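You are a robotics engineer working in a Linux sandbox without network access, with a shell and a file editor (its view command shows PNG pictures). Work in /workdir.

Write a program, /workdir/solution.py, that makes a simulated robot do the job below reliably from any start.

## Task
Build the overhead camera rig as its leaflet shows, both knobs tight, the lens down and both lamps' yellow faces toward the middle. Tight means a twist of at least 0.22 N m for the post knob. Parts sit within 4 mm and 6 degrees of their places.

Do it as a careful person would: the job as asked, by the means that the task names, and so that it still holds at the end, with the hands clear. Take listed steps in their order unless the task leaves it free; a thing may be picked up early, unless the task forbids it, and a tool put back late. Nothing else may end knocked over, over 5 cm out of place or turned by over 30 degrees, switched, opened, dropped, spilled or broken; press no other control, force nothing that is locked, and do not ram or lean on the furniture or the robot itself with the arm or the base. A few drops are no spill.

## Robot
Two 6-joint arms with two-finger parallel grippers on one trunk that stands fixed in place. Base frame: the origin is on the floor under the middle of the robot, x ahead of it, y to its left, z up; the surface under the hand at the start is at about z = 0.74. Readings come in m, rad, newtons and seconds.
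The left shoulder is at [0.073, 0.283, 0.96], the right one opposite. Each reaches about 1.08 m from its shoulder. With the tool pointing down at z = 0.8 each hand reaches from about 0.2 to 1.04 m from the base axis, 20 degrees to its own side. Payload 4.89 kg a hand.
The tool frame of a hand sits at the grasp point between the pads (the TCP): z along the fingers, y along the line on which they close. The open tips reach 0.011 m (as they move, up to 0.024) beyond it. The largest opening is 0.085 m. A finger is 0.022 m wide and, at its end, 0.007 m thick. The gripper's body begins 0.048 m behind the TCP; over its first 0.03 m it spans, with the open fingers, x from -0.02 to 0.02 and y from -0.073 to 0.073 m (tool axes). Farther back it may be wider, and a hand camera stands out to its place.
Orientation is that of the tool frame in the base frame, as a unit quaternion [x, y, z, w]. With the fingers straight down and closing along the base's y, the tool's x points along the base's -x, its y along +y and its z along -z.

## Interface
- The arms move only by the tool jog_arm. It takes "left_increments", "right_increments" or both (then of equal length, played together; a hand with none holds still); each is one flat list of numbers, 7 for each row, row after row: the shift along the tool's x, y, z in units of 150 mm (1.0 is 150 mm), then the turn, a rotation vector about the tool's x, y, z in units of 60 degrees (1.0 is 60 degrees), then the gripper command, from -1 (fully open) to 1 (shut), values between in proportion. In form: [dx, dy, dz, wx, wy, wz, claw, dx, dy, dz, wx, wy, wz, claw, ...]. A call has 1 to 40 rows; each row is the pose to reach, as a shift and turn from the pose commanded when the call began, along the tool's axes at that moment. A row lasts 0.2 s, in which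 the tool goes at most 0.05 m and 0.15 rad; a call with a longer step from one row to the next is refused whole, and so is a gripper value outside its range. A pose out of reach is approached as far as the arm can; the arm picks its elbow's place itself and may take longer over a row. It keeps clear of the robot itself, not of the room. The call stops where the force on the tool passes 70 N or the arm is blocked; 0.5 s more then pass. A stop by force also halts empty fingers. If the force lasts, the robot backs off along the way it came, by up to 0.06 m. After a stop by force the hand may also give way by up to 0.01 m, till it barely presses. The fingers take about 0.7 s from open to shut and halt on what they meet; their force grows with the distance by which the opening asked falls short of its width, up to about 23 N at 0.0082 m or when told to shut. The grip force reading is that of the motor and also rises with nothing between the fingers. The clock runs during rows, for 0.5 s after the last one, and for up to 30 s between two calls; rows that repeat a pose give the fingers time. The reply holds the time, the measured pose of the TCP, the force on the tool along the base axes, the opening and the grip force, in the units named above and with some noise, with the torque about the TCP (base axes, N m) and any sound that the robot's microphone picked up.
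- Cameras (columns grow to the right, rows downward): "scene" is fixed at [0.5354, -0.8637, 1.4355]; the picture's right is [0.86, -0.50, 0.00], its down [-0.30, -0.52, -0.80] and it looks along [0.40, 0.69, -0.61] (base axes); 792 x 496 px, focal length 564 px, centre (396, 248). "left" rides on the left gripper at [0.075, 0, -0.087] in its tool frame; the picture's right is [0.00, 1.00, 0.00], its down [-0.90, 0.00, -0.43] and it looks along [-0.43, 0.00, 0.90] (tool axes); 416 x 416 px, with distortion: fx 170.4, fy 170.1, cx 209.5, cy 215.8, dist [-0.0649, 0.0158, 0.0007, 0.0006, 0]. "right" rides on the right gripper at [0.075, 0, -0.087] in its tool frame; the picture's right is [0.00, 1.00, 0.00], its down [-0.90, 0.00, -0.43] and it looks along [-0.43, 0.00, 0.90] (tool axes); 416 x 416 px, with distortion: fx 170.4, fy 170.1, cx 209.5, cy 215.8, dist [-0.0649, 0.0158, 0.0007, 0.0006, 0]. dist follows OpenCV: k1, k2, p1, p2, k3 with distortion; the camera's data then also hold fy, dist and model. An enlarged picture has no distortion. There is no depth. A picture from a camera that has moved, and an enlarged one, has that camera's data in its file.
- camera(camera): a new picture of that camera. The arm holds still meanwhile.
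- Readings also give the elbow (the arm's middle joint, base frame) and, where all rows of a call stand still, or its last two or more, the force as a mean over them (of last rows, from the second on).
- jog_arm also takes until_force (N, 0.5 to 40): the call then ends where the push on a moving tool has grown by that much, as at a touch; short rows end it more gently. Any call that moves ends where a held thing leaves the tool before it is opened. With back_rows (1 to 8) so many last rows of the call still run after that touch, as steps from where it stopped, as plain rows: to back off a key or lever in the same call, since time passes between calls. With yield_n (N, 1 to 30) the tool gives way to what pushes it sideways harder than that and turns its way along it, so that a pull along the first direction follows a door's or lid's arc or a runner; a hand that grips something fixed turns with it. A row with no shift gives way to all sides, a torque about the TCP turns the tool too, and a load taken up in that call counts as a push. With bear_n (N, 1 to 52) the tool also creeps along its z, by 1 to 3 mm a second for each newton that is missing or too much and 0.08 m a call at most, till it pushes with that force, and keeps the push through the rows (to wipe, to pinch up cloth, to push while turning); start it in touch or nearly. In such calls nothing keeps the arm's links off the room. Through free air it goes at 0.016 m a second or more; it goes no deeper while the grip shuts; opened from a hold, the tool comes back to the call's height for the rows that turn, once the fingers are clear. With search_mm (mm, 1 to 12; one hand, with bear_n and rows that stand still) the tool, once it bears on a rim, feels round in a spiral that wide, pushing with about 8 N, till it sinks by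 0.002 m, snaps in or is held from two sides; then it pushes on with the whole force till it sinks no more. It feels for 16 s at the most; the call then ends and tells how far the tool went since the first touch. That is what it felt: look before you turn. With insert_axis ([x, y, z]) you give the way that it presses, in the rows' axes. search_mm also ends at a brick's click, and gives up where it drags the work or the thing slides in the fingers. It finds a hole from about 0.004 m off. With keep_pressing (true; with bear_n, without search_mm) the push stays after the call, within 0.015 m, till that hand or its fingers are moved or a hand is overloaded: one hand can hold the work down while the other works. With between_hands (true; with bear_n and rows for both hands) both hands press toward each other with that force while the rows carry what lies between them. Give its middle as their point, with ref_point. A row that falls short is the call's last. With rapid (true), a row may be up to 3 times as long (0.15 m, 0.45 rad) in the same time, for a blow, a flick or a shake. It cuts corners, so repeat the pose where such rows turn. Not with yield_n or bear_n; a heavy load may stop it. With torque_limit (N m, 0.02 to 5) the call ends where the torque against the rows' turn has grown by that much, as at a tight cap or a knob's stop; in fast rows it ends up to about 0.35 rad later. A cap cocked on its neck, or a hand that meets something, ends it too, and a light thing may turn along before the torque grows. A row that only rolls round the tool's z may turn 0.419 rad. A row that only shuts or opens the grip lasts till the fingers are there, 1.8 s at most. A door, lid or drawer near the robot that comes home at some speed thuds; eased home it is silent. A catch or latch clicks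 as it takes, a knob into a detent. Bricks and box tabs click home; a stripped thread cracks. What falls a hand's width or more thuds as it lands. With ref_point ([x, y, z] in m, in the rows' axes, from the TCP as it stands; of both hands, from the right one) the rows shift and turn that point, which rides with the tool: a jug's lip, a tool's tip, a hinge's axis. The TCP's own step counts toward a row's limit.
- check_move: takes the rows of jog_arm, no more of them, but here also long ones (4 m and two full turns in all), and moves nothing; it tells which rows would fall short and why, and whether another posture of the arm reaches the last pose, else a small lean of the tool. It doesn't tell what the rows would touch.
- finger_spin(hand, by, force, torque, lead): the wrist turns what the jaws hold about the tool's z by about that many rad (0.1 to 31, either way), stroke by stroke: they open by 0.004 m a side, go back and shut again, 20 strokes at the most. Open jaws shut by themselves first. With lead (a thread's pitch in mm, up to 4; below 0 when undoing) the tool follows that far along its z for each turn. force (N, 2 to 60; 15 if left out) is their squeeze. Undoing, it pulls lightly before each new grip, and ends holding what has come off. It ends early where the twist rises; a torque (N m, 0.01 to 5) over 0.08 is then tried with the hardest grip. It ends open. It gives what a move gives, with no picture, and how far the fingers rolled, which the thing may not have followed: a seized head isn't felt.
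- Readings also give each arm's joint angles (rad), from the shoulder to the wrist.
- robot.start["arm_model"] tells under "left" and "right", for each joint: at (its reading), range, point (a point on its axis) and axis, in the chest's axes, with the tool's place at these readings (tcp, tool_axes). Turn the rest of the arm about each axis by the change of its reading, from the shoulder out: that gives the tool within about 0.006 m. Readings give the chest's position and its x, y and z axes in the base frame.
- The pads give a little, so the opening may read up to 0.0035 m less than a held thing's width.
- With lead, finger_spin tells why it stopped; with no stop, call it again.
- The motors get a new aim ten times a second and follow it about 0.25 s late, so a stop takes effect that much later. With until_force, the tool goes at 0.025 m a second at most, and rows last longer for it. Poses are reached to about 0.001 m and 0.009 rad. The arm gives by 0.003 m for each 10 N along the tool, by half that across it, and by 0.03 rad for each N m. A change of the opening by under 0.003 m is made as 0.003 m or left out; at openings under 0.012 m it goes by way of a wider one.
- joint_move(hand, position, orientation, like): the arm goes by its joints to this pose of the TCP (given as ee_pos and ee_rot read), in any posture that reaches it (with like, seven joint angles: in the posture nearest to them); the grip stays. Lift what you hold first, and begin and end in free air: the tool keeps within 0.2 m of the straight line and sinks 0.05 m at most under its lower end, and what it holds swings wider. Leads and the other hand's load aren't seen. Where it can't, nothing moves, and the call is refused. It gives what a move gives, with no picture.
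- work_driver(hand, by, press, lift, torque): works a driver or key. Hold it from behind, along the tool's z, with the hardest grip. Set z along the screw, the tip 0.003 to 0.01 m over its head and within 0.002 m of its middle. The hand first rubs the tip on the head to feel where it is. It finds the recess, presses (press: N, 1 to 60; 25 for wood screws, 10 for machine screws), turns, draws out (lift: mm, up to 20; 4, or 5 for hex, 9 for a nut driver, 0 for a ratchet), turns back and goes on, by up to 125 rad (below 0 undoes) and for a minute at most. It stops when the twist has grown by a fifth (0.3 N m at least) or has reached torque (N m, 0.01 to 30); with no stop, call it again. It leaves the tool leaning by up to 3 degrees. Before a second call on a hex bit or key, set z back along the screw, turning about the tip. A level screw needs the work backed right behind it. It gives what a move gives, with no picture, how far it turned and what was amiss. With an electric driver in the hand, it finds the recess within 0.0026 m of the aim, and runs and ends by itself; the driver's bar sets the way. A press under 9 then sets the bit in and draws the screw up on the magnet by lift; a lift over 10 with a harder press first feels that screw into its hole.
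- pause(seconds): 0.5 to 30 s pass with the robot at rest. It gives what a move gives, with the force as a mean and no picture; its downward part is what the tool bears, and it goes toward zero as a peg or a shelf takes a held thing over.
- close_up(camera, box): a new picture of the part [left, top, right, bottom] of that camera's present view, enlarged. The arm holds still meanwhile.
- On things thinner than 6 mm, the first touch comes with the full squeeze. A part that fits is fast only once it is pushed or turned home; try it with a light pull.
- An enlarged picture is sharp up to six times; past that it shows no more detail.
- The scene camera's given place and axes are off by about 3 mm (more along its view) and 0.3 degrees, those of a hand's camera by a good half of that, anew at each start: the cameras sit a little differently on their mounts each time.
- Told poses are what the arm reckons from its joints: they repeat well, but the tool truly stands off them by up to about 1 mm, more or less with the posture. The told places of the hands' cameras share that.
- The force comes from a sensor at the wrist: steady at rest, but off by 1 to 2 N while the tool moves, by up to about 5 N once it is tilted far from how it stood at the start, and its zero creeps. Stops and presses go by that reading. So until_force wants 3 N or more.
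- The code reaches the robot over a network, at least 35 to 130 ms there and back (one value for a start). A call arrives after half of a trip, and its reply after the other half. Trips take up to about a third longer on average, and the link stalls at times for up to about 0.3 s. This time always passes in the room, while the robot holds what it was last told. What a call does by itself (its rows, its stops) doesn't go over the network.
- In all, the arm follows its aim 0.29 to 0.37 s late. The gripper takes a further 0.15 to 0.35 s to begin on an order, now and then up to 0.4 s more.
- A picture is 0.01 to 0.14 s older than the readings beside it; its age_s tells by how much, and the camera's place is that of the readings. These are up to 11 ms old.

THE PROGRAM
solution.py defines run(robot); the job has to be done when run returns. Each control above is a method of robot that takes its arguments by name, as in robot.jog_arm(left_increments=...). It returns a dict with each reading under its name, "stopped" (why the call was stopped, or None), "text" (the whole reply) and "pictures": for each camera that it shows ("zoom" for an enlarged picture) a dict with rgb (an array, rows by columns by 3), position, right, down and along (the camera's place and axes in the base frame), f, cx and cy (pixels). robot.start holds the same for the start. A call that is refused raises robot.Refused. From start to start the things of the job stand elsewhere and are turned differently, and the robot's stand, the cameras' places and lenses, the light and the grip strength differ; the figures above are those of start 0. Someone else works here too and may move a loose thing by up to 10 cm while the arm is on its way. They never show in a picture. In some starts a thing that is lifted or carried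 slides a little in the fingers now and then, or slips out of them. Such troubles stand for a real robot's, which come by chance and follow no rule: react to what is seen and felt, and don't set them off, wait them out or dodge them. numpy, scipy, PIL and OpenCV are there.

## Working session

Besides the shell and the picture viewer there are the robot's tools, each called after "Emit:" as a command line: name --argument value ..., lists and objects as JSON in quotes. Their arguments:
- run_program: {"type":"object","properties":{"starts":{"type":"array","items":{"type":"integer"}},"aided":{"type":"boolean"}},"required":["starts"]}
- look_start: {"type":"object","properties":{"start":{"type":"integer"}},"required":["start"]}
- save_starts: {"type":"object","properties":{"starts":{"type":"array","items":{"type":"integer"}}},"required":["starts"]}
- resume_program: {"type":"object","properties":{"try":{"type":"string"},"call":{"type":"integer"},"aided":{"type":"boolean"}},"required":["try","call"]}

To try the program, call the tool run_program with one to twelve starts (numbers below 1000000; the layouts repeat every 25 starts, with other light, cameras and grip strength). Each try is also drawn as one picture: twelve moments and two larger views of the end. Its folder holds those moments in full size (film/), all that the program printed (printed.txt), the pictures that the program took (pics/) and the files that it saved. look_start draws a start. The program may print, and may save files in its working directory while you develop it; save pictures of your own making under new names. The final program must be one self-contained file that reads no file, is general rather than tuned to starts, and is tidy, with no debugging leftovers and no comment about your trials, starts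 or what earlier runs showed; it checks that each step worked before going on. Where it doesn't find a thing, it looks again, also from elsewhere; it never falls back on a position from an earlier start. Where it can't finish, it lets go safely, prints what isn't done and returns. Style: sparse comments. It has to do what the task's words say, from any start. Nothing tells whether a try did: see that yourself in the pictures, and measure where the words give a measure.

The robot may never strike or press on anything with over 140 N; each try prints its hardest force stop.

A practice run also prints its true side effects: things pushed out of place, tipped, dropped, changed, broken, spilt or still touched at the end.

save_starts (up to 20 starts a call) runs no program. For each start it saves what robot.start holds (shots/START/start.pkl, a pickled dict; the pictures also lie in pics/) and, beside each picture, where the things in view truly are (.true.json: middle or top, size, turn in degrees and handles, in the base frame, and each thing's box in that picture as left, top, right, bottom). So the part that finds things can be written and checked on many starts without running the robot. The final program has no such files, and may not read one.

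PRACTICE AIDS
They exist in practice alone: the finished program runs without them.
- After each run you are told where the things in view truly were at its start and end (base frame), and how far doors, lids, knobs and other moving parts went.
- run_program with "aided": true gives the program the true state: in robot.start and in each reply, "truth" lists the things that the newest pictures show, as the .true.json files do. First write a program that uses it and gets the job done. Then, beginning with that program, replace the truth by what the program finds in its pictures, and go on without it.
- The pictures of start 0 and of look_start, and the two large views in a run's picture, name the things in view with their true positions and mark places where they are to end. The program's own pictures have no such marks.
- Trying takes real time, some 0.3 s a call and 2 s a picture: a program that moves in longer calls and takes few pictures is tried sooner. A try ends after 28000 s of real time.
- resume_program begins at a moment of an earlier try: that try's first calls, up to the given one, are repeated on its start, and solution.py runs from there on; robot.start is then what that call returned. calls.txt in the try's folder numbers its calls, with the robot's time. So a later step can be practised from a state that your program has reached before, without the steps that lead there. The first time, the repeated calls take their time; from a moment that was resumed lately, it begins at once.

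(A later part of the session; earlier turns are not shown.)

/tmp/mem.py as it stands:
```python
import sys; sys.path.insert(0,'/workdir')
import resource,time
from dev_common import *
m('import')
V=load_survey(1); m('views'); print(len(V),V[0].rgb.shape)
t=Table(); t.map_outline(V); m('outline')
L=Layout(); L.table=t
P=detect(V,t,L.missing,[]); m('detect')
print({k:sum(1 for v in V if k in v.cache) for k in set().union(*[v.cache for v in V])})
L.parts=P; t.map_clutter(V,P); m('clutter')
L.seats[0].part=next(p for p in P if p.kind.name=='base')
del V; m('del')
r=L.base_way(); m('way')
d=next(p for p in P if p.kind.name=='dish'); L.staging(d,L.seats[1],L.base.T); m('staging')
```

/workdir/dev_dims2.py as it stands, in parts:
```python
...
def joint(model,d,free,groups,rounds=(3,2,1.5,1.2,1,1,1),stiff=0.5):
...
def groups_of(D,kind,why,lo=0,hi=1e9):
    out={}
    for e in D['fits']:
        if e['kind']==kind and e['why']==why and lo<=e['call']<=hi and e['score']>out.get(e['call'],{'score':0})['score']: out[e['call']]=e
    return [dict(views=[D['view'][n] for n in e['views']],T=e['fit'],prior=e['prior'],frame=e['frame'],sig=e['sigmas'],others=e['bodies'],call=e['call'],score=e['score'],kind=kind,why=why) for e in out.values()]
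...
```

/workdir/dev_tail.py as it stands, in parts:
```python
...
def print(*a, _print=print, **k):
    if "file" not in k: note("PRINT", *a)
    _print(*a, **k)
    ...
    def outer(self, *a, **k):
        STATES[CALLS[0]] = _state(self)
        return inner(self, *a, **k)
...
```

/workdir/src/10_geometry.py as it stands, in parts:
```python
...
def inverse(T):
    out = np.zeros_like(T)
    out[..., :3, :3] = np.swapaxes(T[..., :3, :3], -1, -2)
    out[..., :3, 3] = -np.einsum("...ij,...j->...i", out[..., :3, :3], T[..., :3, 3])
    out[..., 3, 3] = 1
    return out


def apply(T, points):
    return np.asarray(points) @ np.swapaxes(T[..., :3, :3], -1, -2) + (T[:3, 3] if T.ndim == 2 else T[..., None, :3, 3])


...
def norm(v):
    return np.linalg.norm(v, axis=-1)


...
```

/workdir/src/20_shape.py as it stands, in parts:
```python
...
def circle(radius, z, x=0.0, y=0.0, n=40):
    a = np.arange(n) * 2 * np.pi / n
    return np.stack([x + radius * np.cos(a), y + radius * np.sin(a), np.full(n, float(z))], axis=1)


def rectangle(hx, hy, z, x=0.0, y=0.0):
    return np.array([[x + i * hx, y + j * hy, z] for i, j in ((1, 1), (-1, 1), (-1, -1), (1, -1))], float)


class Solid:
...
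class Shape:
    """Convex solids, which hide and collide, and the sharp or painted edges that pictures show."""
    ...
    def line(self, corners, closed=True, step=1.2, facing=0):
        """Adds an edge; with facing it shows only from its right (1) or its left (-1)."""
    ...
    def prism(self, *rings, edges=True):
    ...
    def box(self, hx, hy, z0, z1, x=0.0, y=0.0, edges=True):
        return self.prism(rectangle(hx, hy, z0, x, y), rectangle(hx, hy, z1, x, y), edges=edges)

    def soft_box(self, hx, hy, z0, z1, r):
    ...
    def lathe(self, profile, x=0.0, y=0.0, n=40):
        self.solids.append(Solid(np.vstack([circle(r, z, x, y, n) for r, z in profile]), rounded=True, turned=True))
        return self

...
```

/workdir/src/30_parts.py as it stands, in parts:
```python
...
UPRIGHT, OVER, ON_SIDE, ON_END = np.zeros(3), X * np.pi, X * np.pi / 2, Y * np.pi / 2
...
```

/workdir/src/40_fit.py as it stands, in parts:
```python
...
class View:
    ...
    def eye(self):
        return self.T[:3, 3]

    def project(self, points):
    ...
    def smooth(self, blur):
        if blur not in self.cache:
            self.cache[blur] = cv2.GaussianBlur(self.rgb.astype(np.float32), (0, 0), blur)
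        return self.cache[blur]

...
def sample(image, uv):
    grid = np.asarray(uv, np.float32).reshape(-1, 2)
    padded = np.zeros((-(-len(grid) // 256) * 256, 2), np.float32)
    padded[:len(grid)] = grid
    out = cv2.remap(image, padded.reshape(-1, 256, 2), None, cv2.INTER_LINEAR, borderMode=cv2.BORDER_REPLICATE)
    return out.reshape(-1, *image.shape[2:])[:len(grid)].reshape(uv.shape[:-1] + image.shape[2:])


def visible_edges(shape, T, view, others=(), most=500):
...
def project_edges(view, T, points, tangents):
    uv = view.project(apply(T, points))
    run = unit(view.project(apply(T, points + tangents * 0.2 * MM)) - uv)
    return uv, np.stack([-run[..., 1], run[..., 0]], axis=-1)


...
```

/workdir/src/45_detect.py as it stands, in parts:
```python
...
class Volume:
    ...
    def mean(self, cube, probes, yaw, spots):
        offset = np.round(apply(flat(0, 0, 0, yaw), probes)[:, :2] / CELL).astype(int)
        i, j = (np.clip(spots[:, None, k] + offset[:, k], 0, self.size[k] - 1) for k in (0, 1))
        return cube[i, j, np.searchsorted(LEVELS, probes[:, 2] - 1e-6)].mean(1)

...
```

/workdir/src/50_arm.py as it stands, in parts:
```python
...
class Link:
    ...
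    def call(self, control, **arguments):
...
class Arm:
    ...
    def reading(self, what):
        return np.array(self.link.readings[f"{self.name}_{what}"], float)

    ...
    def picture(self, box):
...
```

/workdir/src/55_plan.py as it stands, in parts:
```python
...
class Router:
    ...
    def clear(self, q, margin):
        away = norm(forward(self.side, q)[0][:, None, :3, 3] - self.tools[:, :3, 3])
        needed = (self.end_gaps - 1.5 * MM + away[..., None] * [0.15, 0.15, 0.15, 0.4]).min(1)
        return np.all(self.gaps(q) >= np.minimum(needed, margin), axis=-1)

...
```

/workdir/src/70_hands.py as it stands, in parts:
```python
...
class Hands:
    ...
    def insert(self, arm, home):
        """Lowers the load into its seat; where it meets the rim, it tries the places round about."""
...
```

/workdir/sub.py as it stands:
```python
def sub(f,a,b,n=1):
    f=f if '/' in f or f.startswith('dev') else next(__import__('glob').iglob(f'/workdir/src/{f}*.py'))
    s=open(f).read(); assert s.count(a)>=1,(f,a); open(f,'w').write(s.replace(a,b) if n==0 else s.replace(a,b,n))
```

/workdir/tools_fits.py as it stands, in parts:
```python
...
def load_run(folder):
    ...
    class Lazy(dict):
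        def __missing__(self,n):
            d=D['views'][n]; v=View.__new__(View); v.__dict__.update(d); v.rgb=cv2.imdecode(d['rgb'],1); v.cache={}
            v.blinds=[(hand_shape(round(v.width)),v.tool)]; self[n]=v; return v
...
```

View /tmp/a.png

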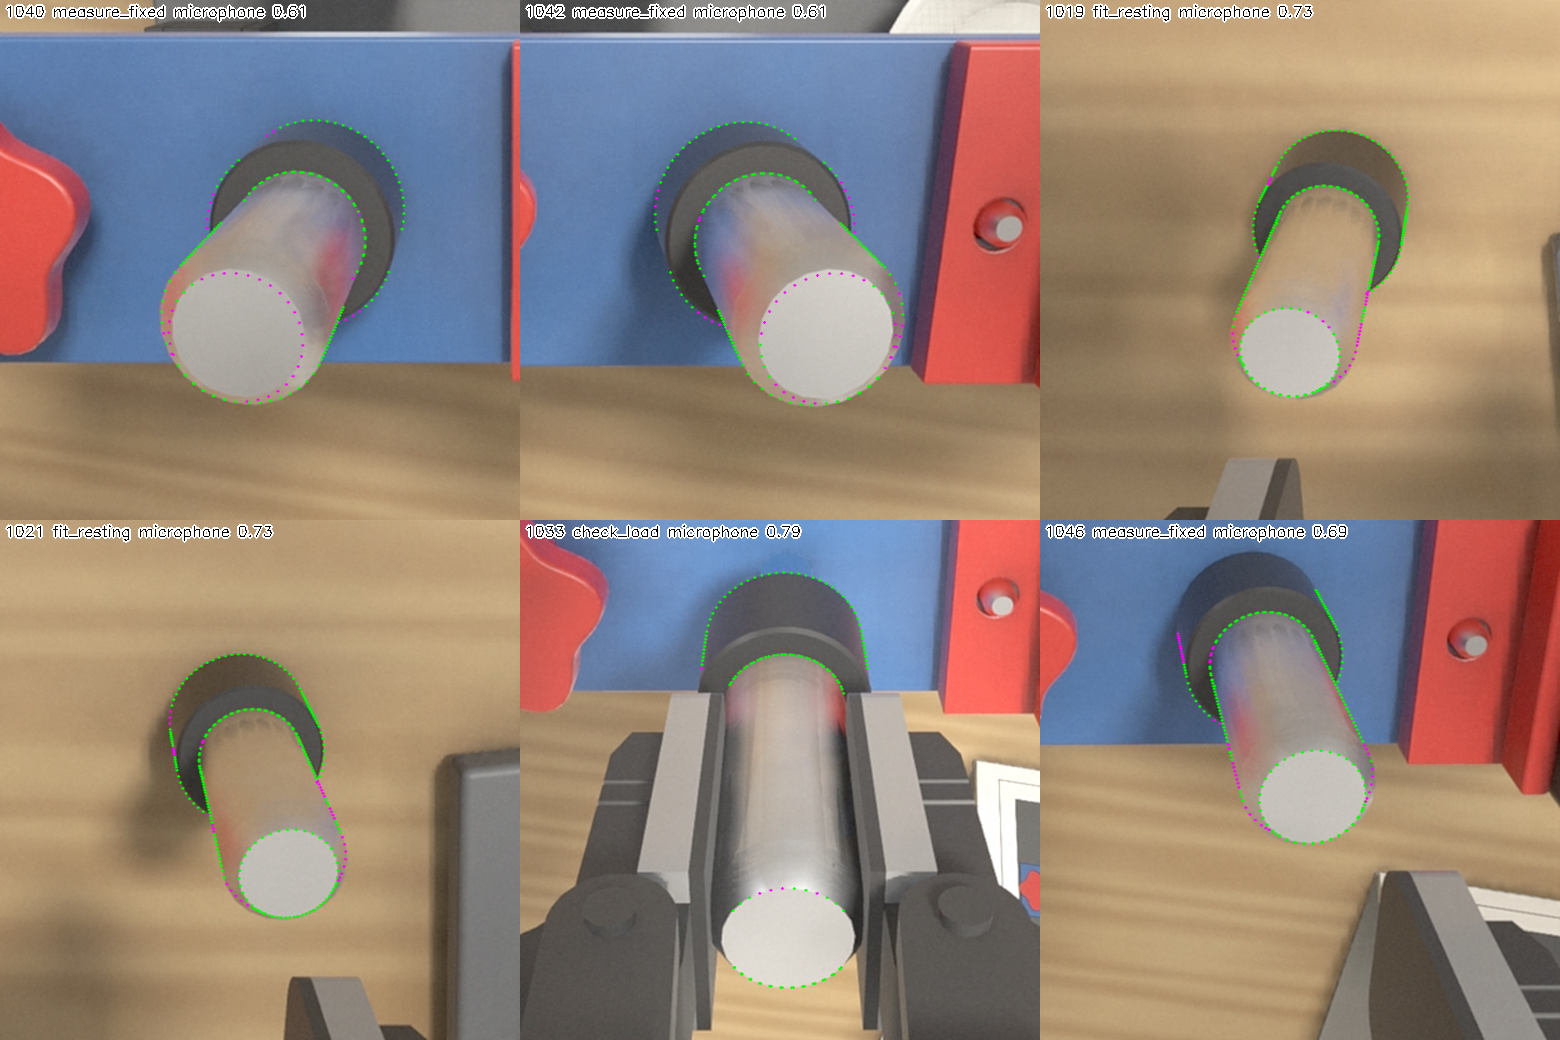

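```bash
cd /workdir && cat > /tmp/d.py <<'E'
import sys; sys.path.insert(0,'/workdir')
from dev_dims2 import *
from collections import defaultdict
G=defaultdict(list)
for s in (2,4,0):
    D=load_run(f'runs/015_start{s}')
    for k in ('microphone','lamp','hood','knob','windscreen','camera','cradle','post'):
        for why,n in (('fit_resting',3),('measure_fixed',3),('check_load',3)):
            g=[g for g in groups_of(D,k,why) if g['score']>.42 and (why!='check_load' or g['sig'][0]<.01)]
            g=g[::max(1,len(g)//n)][:n]
            for x in g:
                x['sig']=[.01,.01,.001,.002,.002,.1] if why=='fit_resting' else [.003,.003,.003,.02,.02,.05] if why=='measure_fixed' else [.001,.001,.001,.02,.02,.05]
                if why=='check_load': x['T']=x['T']
            G[k]+=g
    D['view'].clear(); del D
def mic(d): return Shape().lathe([(d['r'],0),(d['r'],d['h'])]).lathe([(d['s'],d['h']),(d['s'],d['c']),(d['t'],66)]).line(circle(d['t'],66)).line(circle(d['s'],d['h'])).line(circle(d['r'],d['h']))
def lamp(d):
    s=Shape().soft_box(d['x'],d['y'],d['z0'],82,d['r']).box(d['f'],d['f'],0,d['z0'])
    for hx,z0,z1,y in((d['ax'],d['a0'],d['a1'],d['ay']),(d['bx'],d['b0'],d['b1'],d['by'])): s.line([[hx,-y,z0],[hx,-y,z1],[-hx,-y,z1],[-hx,-y,z0]])
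    return s
def hood(d): return Shape().box(d['x'],d['y'],0,d['z'])
def wind(d): return Shape().lathe([(d['r'],0)]+[(d['r']*np.cos(a),d['h']+(d['z']-d['h'])*np.sin(a)) for a in np.linspace(0,1.45,7)])
def knob(d):
    def star(z,i):
        ring=circle(1,z,n=60); a=np.arctan2(ring[:,1:2],ring[:,:1]); ring[:,:2]*=d['r0']-i+d['r1']*np.cos(5*a)+d['r2']*np.cos(10*a); return ring
    s=Shape().lathe([(d['hr'],0),(d['hr'],d['z0'])]).line(star(d['z0'],0)).line(star(20.6,d['i']))
    s.solids.append(Solid(np.vstack([circle(17.7,d['z0']),circle(17.7,20.6)]),turned=True)); return s
def camera(d): return Shape().soft_box(d['x'],d['y'],d['z0'],52,d['r']).lathe([(d['l'],0),(d['l'],d['z0'])]).line(rectangle(d['sw'],d['sh'],d['sz'],d['sx'])).line(circle(d['wr'],d['wz'],33.6,-9.4)).line(circle(3.9,d['wz'],33.6,15.3))
def cradle(d):
    s=Shape().box(d['x'],d['y'],0,d['h']).line(circle(d['rc'],d['h']))
    for k in(-1,1): s.box(d['ww'],d['y'],d['h'],d['wh'],k*d['wx']).line(circle(d['rh'],d['h'],k*62))
    return s
def post(d): return Shape().prism(rectangle(d['c'],d['c'],0),rectangle(d['w'],d['w'],d['ch']),rectangle(d['w'],d['w'],170)).lathe([(d['sr'],170),(d['sr'],d['t']-1.5),(d['sr']-1.3,d['t'])],n=16)
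for k,m,d in (('microphone',mic,dict(r=13,h=20,s=9,c=61,t=7)),('lamp',lamp,dict(x=25,y=13,z0=18,r=3,f=12.8,ax=22,a0=53,a1=78,ay=13.1,bx=20,b0=29.5,b1=42,by=13.1)),
  ('hood',hood,dict(x=28.8,y=16.8,z=32.5)),('windscreen',wind,dict(r=18,h=28,z=42)),('knob',knob,dict(r0=17.7,r1=2.2,r2=0,i=0,hr=10,z0=13)),
  ('camera',camera,dict(x=47,y=28,z0=22,r=4,l=17,sw=30.7,sh=22.5,sx=-11.7,sz=52.1,wr=8.3,wz=52.1)),('cradle',cradle,dict(x=70,y=25,h=8,rc=18.5,ww=2.5,wh=20,wx=50.5,rh=3.7)),('post',post,dict(c=8,w=10,ch=3,sr=4,t=192))):
    print(k,len(G[k]),round(np.mean([g['score'] for g in G[k]]),2),end=' -> '); joint(m,d,list(d),G[k],rounds=(2.5,2,1.5,1.2,1,1))
    for g in G[k]:
        for v in g['views']: v.cache.clear()
E
python3 /tmp/d.py 2>&1 | sed 's/ sd .*//'
```

```text
microphone 12 0.73 -> 0.666 {'r': 12.98, 'h': 19.52, 's': 8.95, 'c': 61.51, 't': 6.98}
lamp 24 0.69 -> 0.734 {'x': 24.9, 'y': 12.92, 'z0': 18.36, 'r': 3.02, 'f': 12.66, 'ax': 22.08, 'a0': 51.34, 'a1': 78.44, 'ay': 13.21, 'bx': 20.09, 'b0': 28.74, 'b1': 42.48, 'by': 13.37}
hood 22 0.73 -> 0.754 {'x': 28.78, 'y': 16.74, 'z': 32.7}
windscreen 10 0.57 -> 0.616 {'r': 17.97, 'h': 27.83, 'z': 43.19}
knob 21 0.55 -> 0.562 {'r0': 17.67, 'r1': 2.23, 'r2': 0.02, 'i': 0.01, 'hr': 9.83, 'z0': 13.28}
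camera 10 0.77 -> 0.828 {'x': 46.82, 'y': 27.77, 'z0': 22.4, 'r': 3.76, 'l': 17.0, 'sw': 30.67, 'sh': 22.41, 'sx': -11.63, 'sz': 52.38, 'wr': 8.36, 'wz': 52.45}
cradle 14 0.64 -> 0.682 {'x': 70.27, 'y': 24.99, 'h': 7.76, 'rc': 18.54, 'ww': 2.32, 'wh': 19.5, 'wx': 50.67, 'rh': 3.8}
post 26 0.7 -> 0.652 {'c': 7.07, 'w': 10.06, 'ch': 3.01, 'sr': 3.96, 't': 192.01}
```

```bash
cd /workdir && python3 - <<'E'
from sub import sub
# dims
sub('30','''((22, 53, 78), (20, 29.5, 42)):
        shape.line([[half, -13.1, low], [half, -13.1, high], [-half, -13.1, high], [-half, -13.1, low]])''','''((22, 51.4, 78.4), (20, 28.8, 42.4)):
        shape.line([[half, -13.3, low], [half, -13.3, high], [-half, -13.3, high], [-half, -13.3, low]])''')
sub('30','rectangle(8, 8, 0)','rectangle(7.2, 7.2, 0)')
sub('30','soft_box(47, 28, 22, 52, 4).lathe([(17, 0), (17, 22)]).line(rectangle(30.7, 22.5, 52.1, -11.7))','soft_box(46.9, 27.9, 22.2, 52, 3.8).lathe([(17, 0), (17, 22.2)]).line(rectangle(30.7, 22.5, 52.4, -11.7))')
sub('30','circle(8.3, 52.1, 33.6, -9.4)).line(circle(3.9, 52.1,','circle(8.3, 52.4, 33.6, -9.4)).line(circle(3.9, 52.4,')
sub('30','''lathe([(13, 0), (13, 20)]).lathe([(9, 20), (9, 61), (7, 66)])
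    return shape.line(circle(7, 66)).line(circle(9, 20))''','''lathe([(13, 0), (13, 19.6)]).lathe([(9, 19.6), (9, 61.5), (7, 66)])
    return shape.line(circle(7, 66)).line(circle(9, 19.6))''')
sub('30','28 + 14 * np.sin(a)','28 + 14.7 * np.sin(a)')
sub('30','box(28.8, 16.8, 0, 32.5)','box(28.8, 16.8, 0, 32.7)')
sub('30','''    soft: bool = False
''','''    gentle: bool = False
    squash: float = np.inf
    play: tuple = (0.008, 0.008)
''')
sub('30','depth=26, soft=True,','depth=26, gentle=True, squash=3.3,')
sub('30','depth=3, rests=(UPRIGHT, OVER)','depth=3, proud=2, gentle=True, play=(0.03, 0.03), rests=(UPRIGHT, OVER)')
sub('30','depth=12, proud=7,','depth=12, proud=7, play=(0.02, 0.3),')
sub('30','depth=30, rests=(UPRIGHT, ON_SIDE, OVER)','depth=30, rests=(UPRIGHT, ON_SIDE, ON_END, OVER)')
# memory
sub('40','''    def smooth(self, blur):
        if blur not in self.cache:
            self.cache[blur] = cv2.GaussianBlur(self.rgb.astype(np.float32), (0, 0), blur)
        return self.cache[blur]

    def slopes(self, blur):
        """The colour gradient's tensor, scaled so that a clear edge gives about one."""
        if ("slopes", blur) not in self.cache:
            image = np.log(self.smooth(blur) + 25)
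            gx, gy = (cv2.Sobel(image, cv2.CV_32F, *d, scale=blur / 8 / 0.12) for d in ((1, 0), (0, 1)))
            tensor = np.dstack([(gx * gx).sum(2), (gx * gy).sum(2), (gy * gy).sum(2)])
            power = tensor[..., 0] + tensor[..., 2]
            self.cache["slopes", blur] = tensor / (power + 1)[..., None]
        return self.cache["slopes", blur]
''','''    def smooth(self, blur):
        return cv2.GaussianBlur(self.rgb.astype(np.float32), (0, 0), blur)


@lru_cache(8)
def denoised(view):
    return view.smooth(0.6)


@lru_cache(8)
def slopes(view, blur):
    """The colour gradient's tensor, scaled so that a clear edge gives about one."""
    image = np.log(view.smooth(blur) + 25)
    gx, gy = (cv2.Sobel(image, cv2.CV_32F, *d, scale=blur / 8 / 0.12) for d in ((1, 0), (0, 1)))
    xx, xy, yy = (cv2.transform(product, np.ones((1, 3))) for product in (gx * gx, gx * gy, gy * gy))
    return np.dstack([xx, xy, yy]) / (xx + yy + 1)[..., None]
''')
sub('40','sample(view.smooth(0.6),','sample(denoised(view),')
sub('40','view.slopes(float(','slopes(view, float(')
sub('40','        self.cache = {}\n','        self.labels = None\n')
sub('45','''    if "colours" not in view.cache:''','''    if view.labels is None:''')
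sub('45','view.cache["colours"]','view.labels',0)
sub('45','''    uv = np.round(view.project(points)).astype(int)
    inside = np.flatnonzero(view.inside(uv, 0))
    return inside, image[uv[inside, 1], uv[inside, 0]]''','''    uv = np.vstack([np.round(view.project(some)).astype(np.int16) for some in np.array_split(points, 1 + len(points) // 30000)])
    inside = np.flatnonzero(view.inside(uv, 0)).astype(np.int32)
    return inside, image[uv[inside, 1], uv[inside, 0]]''')
sub('45','''indexing="ij"), axis=-1)
        self.on_table''','''indexing="ij"), axis=-1, dtype=np.float32)
        self.on_table''')
sub('45','np.prod(self.size)), np.float32)','np.prod(self.size)), np.uint8)')
sub('45','seen = votes[:-1].sum(0)','seen = votes[:-1].sum(0, np.float32)')
sub('40','''    starts = scan_edges(shape, T, views, frame, spans, others) if max(spans) > 0 else [T]
''','''    starts = [T, *scan_edges(shape, T, views, frame, spans, others)]
''')
sub('40','''    for view in views:
        points, tangents = visible_edges(shape, T, view, others, most=110)
        if len(points) < 8:
            continue
        pixels = step * view.f[0] / norm(apply(T, points).mean(0) - view.eye)
        uv, n = project_edges(view, poses, points, tangents)
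        t = sample(slopes(view, float(np.clip(round(pixels * 0.6), 1, 6))), uv)
        lie = t[..., 0] * n[..., 0] ** 2 + 2 * t[..., 1] * n[..., 0] * n[..., 1] + t[..., 2] * n[..., 1] ** 2
        total += np.sum(lie ** 2 / (t[..., 0] + t[..., 2] + 1e-6) * view.inside(uv), axis=1)
''','''    for view in views:
        points, tangents = visible_edges(shape, T, view, others, most=110)
        if len(points) >= 8:
            total += np.concatenate([edge_votes(view, some, points, tangents, step) for some in np.array_split(poses, 8)
                                     if len(some)])
''')
sub('40','''def scan_edges(''','''def edge_votes(view, poses, points, tangents, step):
    """For each pose, how many of the edge points lie within about a step of a like edge in the picture."""
    pixels = step * view.f[0] / norm(apply(poses[len(poses) // 2], points).mean(0) - view.eye)
    uv, n = project_edges(view, poses, points, tangents)
    t = sample(slopes(view, float(np.clip(round(pixels * 0.6), 1, 6))), uv)
    lie = t[..., 0] * n[..., 0] ** 2 + 2 * t[..., 1] * n[..., 0] * n[..., 1] + t[..., 2] * n[..., 1] ** 2
    return np.sum(lie ** 2 / (t[..., 0] + t[..., 2] + 1e-6) * view.inside(uv), axis=1)


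def scan_edges(''')
sub('40','''            total += np.concatenate([edge_votes(view, some, points, tangents, step) for some in np.array_split(poses, 8)
                                     if len(some)])
''','''            pixels = step * view.f[0] / norm(apply(T, points).mean(0) - view.eye)
            total += edge_votes(view, poses, points, tangents, np.clip(round(pixels * 0.6), 1, 6))
''')
sub('40','''def edge_votes(view, poses, points, tangents, step):
    """For each pose, how many of the edge points lie within about a step of a like edge in the picture."""
    pixels = step * view.f[0] / norm(apply(poses[len(poses) // 2], points).mean(0) - view.eye)
    uv, n = project_edges(view, poses, points, tangents)
    t = sample(slopes(view, float(np.clip(round(pixels * 0.6), 1, 6))), uv)
''','''def edge_votes(view, poses, points, tangents, blur):
    """For each pose, how many of the edge points lie on a like edge in the blurred picture."""
    if len(poses) > 300:
        return np.concatenate([edge_votes(view, half, points, tangents, blur) for half in np.array_split(poses, 2)])
    uv, n = project_edges(view, poses, points, tangents)
    t = sample(slopes(view, float(blur)), uv)
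''')
# arm bias
sub('50','''        self.side = 1 if name == "left" else -1
''','''        self.side = 1 if name == "left" else -1
        self.bias = np.eye(4)
''')
sub('50','''self.reading("ee_pos"))
''','''self.reading("ee_pos")) @ self.bias
''')
sub('50','''        view.T = view.tool @ self.mount
''','''        self.bias = self.bias @ inverse(self.T) @ view.tool
        view.T = view.tool @ self.mount
''')
sub('50','''        if fit.score > 0.45:
            self.told_mount = inverse(self.T) @ view.told
            self.mount = inverse(fit.T) @ view.told
        return fit.score > 0.45
''','''        if fit.score > 0.45:
            self.mount = inverse(fit.T) @ view.told
''')
sub('50','''        self.link.call("pause", seconds=0.6)
''','')
sub('50','''        self.mount = self.told_mount = inverse(self.T) @ self.lens.told
''','''        self.mount = self.told_mount = inverse(self.T) @ self.lens.told
''')
sub('50','''        self.load = None
        self.held = None
        self.grip_width = 0.0
''','''        self.load = None
        self.held = self.gripped = None
        self.grip_width = self.clearest = 0.0
''')
# router
sub('55','''                    lengths[i, j] = lengths[j, i] = 0
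''','''                    near = np.outer(*(np.exp(-norm(places - places[k]) / 0.07) for k in (i, j)))
                    lengths += 0.25 * (near + near.T) * (lengths > 0)
                    lengths[i, j] = lengths[j, i] = 0
''')
E
grep -n "cache" tools_fits.py dev_tail.py dev_common.py dev_dims2.py | cut -c1-140; sed -i 's/v.cache={}/v.labels=None/' tools_fits.py; python3 /tmp/mem.py 2>&1 | grep -v Trace | head -4
```

```text
tools_fits.py:8:            d=D['views'][n]; v=View.__new__(View); v.__dict__.update(d); v.rgb=cv2.imdecode(d['rgb'],1); v.cache={}
dev_tail.py:35:        d = {k: x for k, x in v.__dict__.items() if k not in ("cache", "blinds")}
import 91 91 MB 0.6
views 133 132 MB 0.9
32 (416, 416, 3)
outline 147 147 MB 1.0
```

```bash
cd /workdir && wc -l src/*.py && ls
```

```text
   89 src/10_geometry.py
  140 src/20_shape.py
  172 src/30_parts.py
  100 src/35_kinematics.py
  193 src/40_fit.py
  237 src/45_detect.py
  168 src/50_arm.py
  229 src/55_plan.py
  245 src/60_layout.py
  285 src/70_hands.py
  213 src/80_job.py
 2071 total
__pycache__
build.sh
colours.pkl
dev_colour.py
dev_colour2.py
dev_common.py
dev_detect.py
dev_dims.py
dev_dims2.py
dev_mosaic.py
dev_pads.py
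dev_plan.py
dev_tail.py
dims.pkl
exp
par.sh
pics
runs
scenes
shots
solution.py
src
start0
sub.py
tools_fits.py
tools_log.sh
tools_map.py
tools_resume.py
tools_sheet.py
tools_truth.py
tools_vis.py
true_poses.pkl
```

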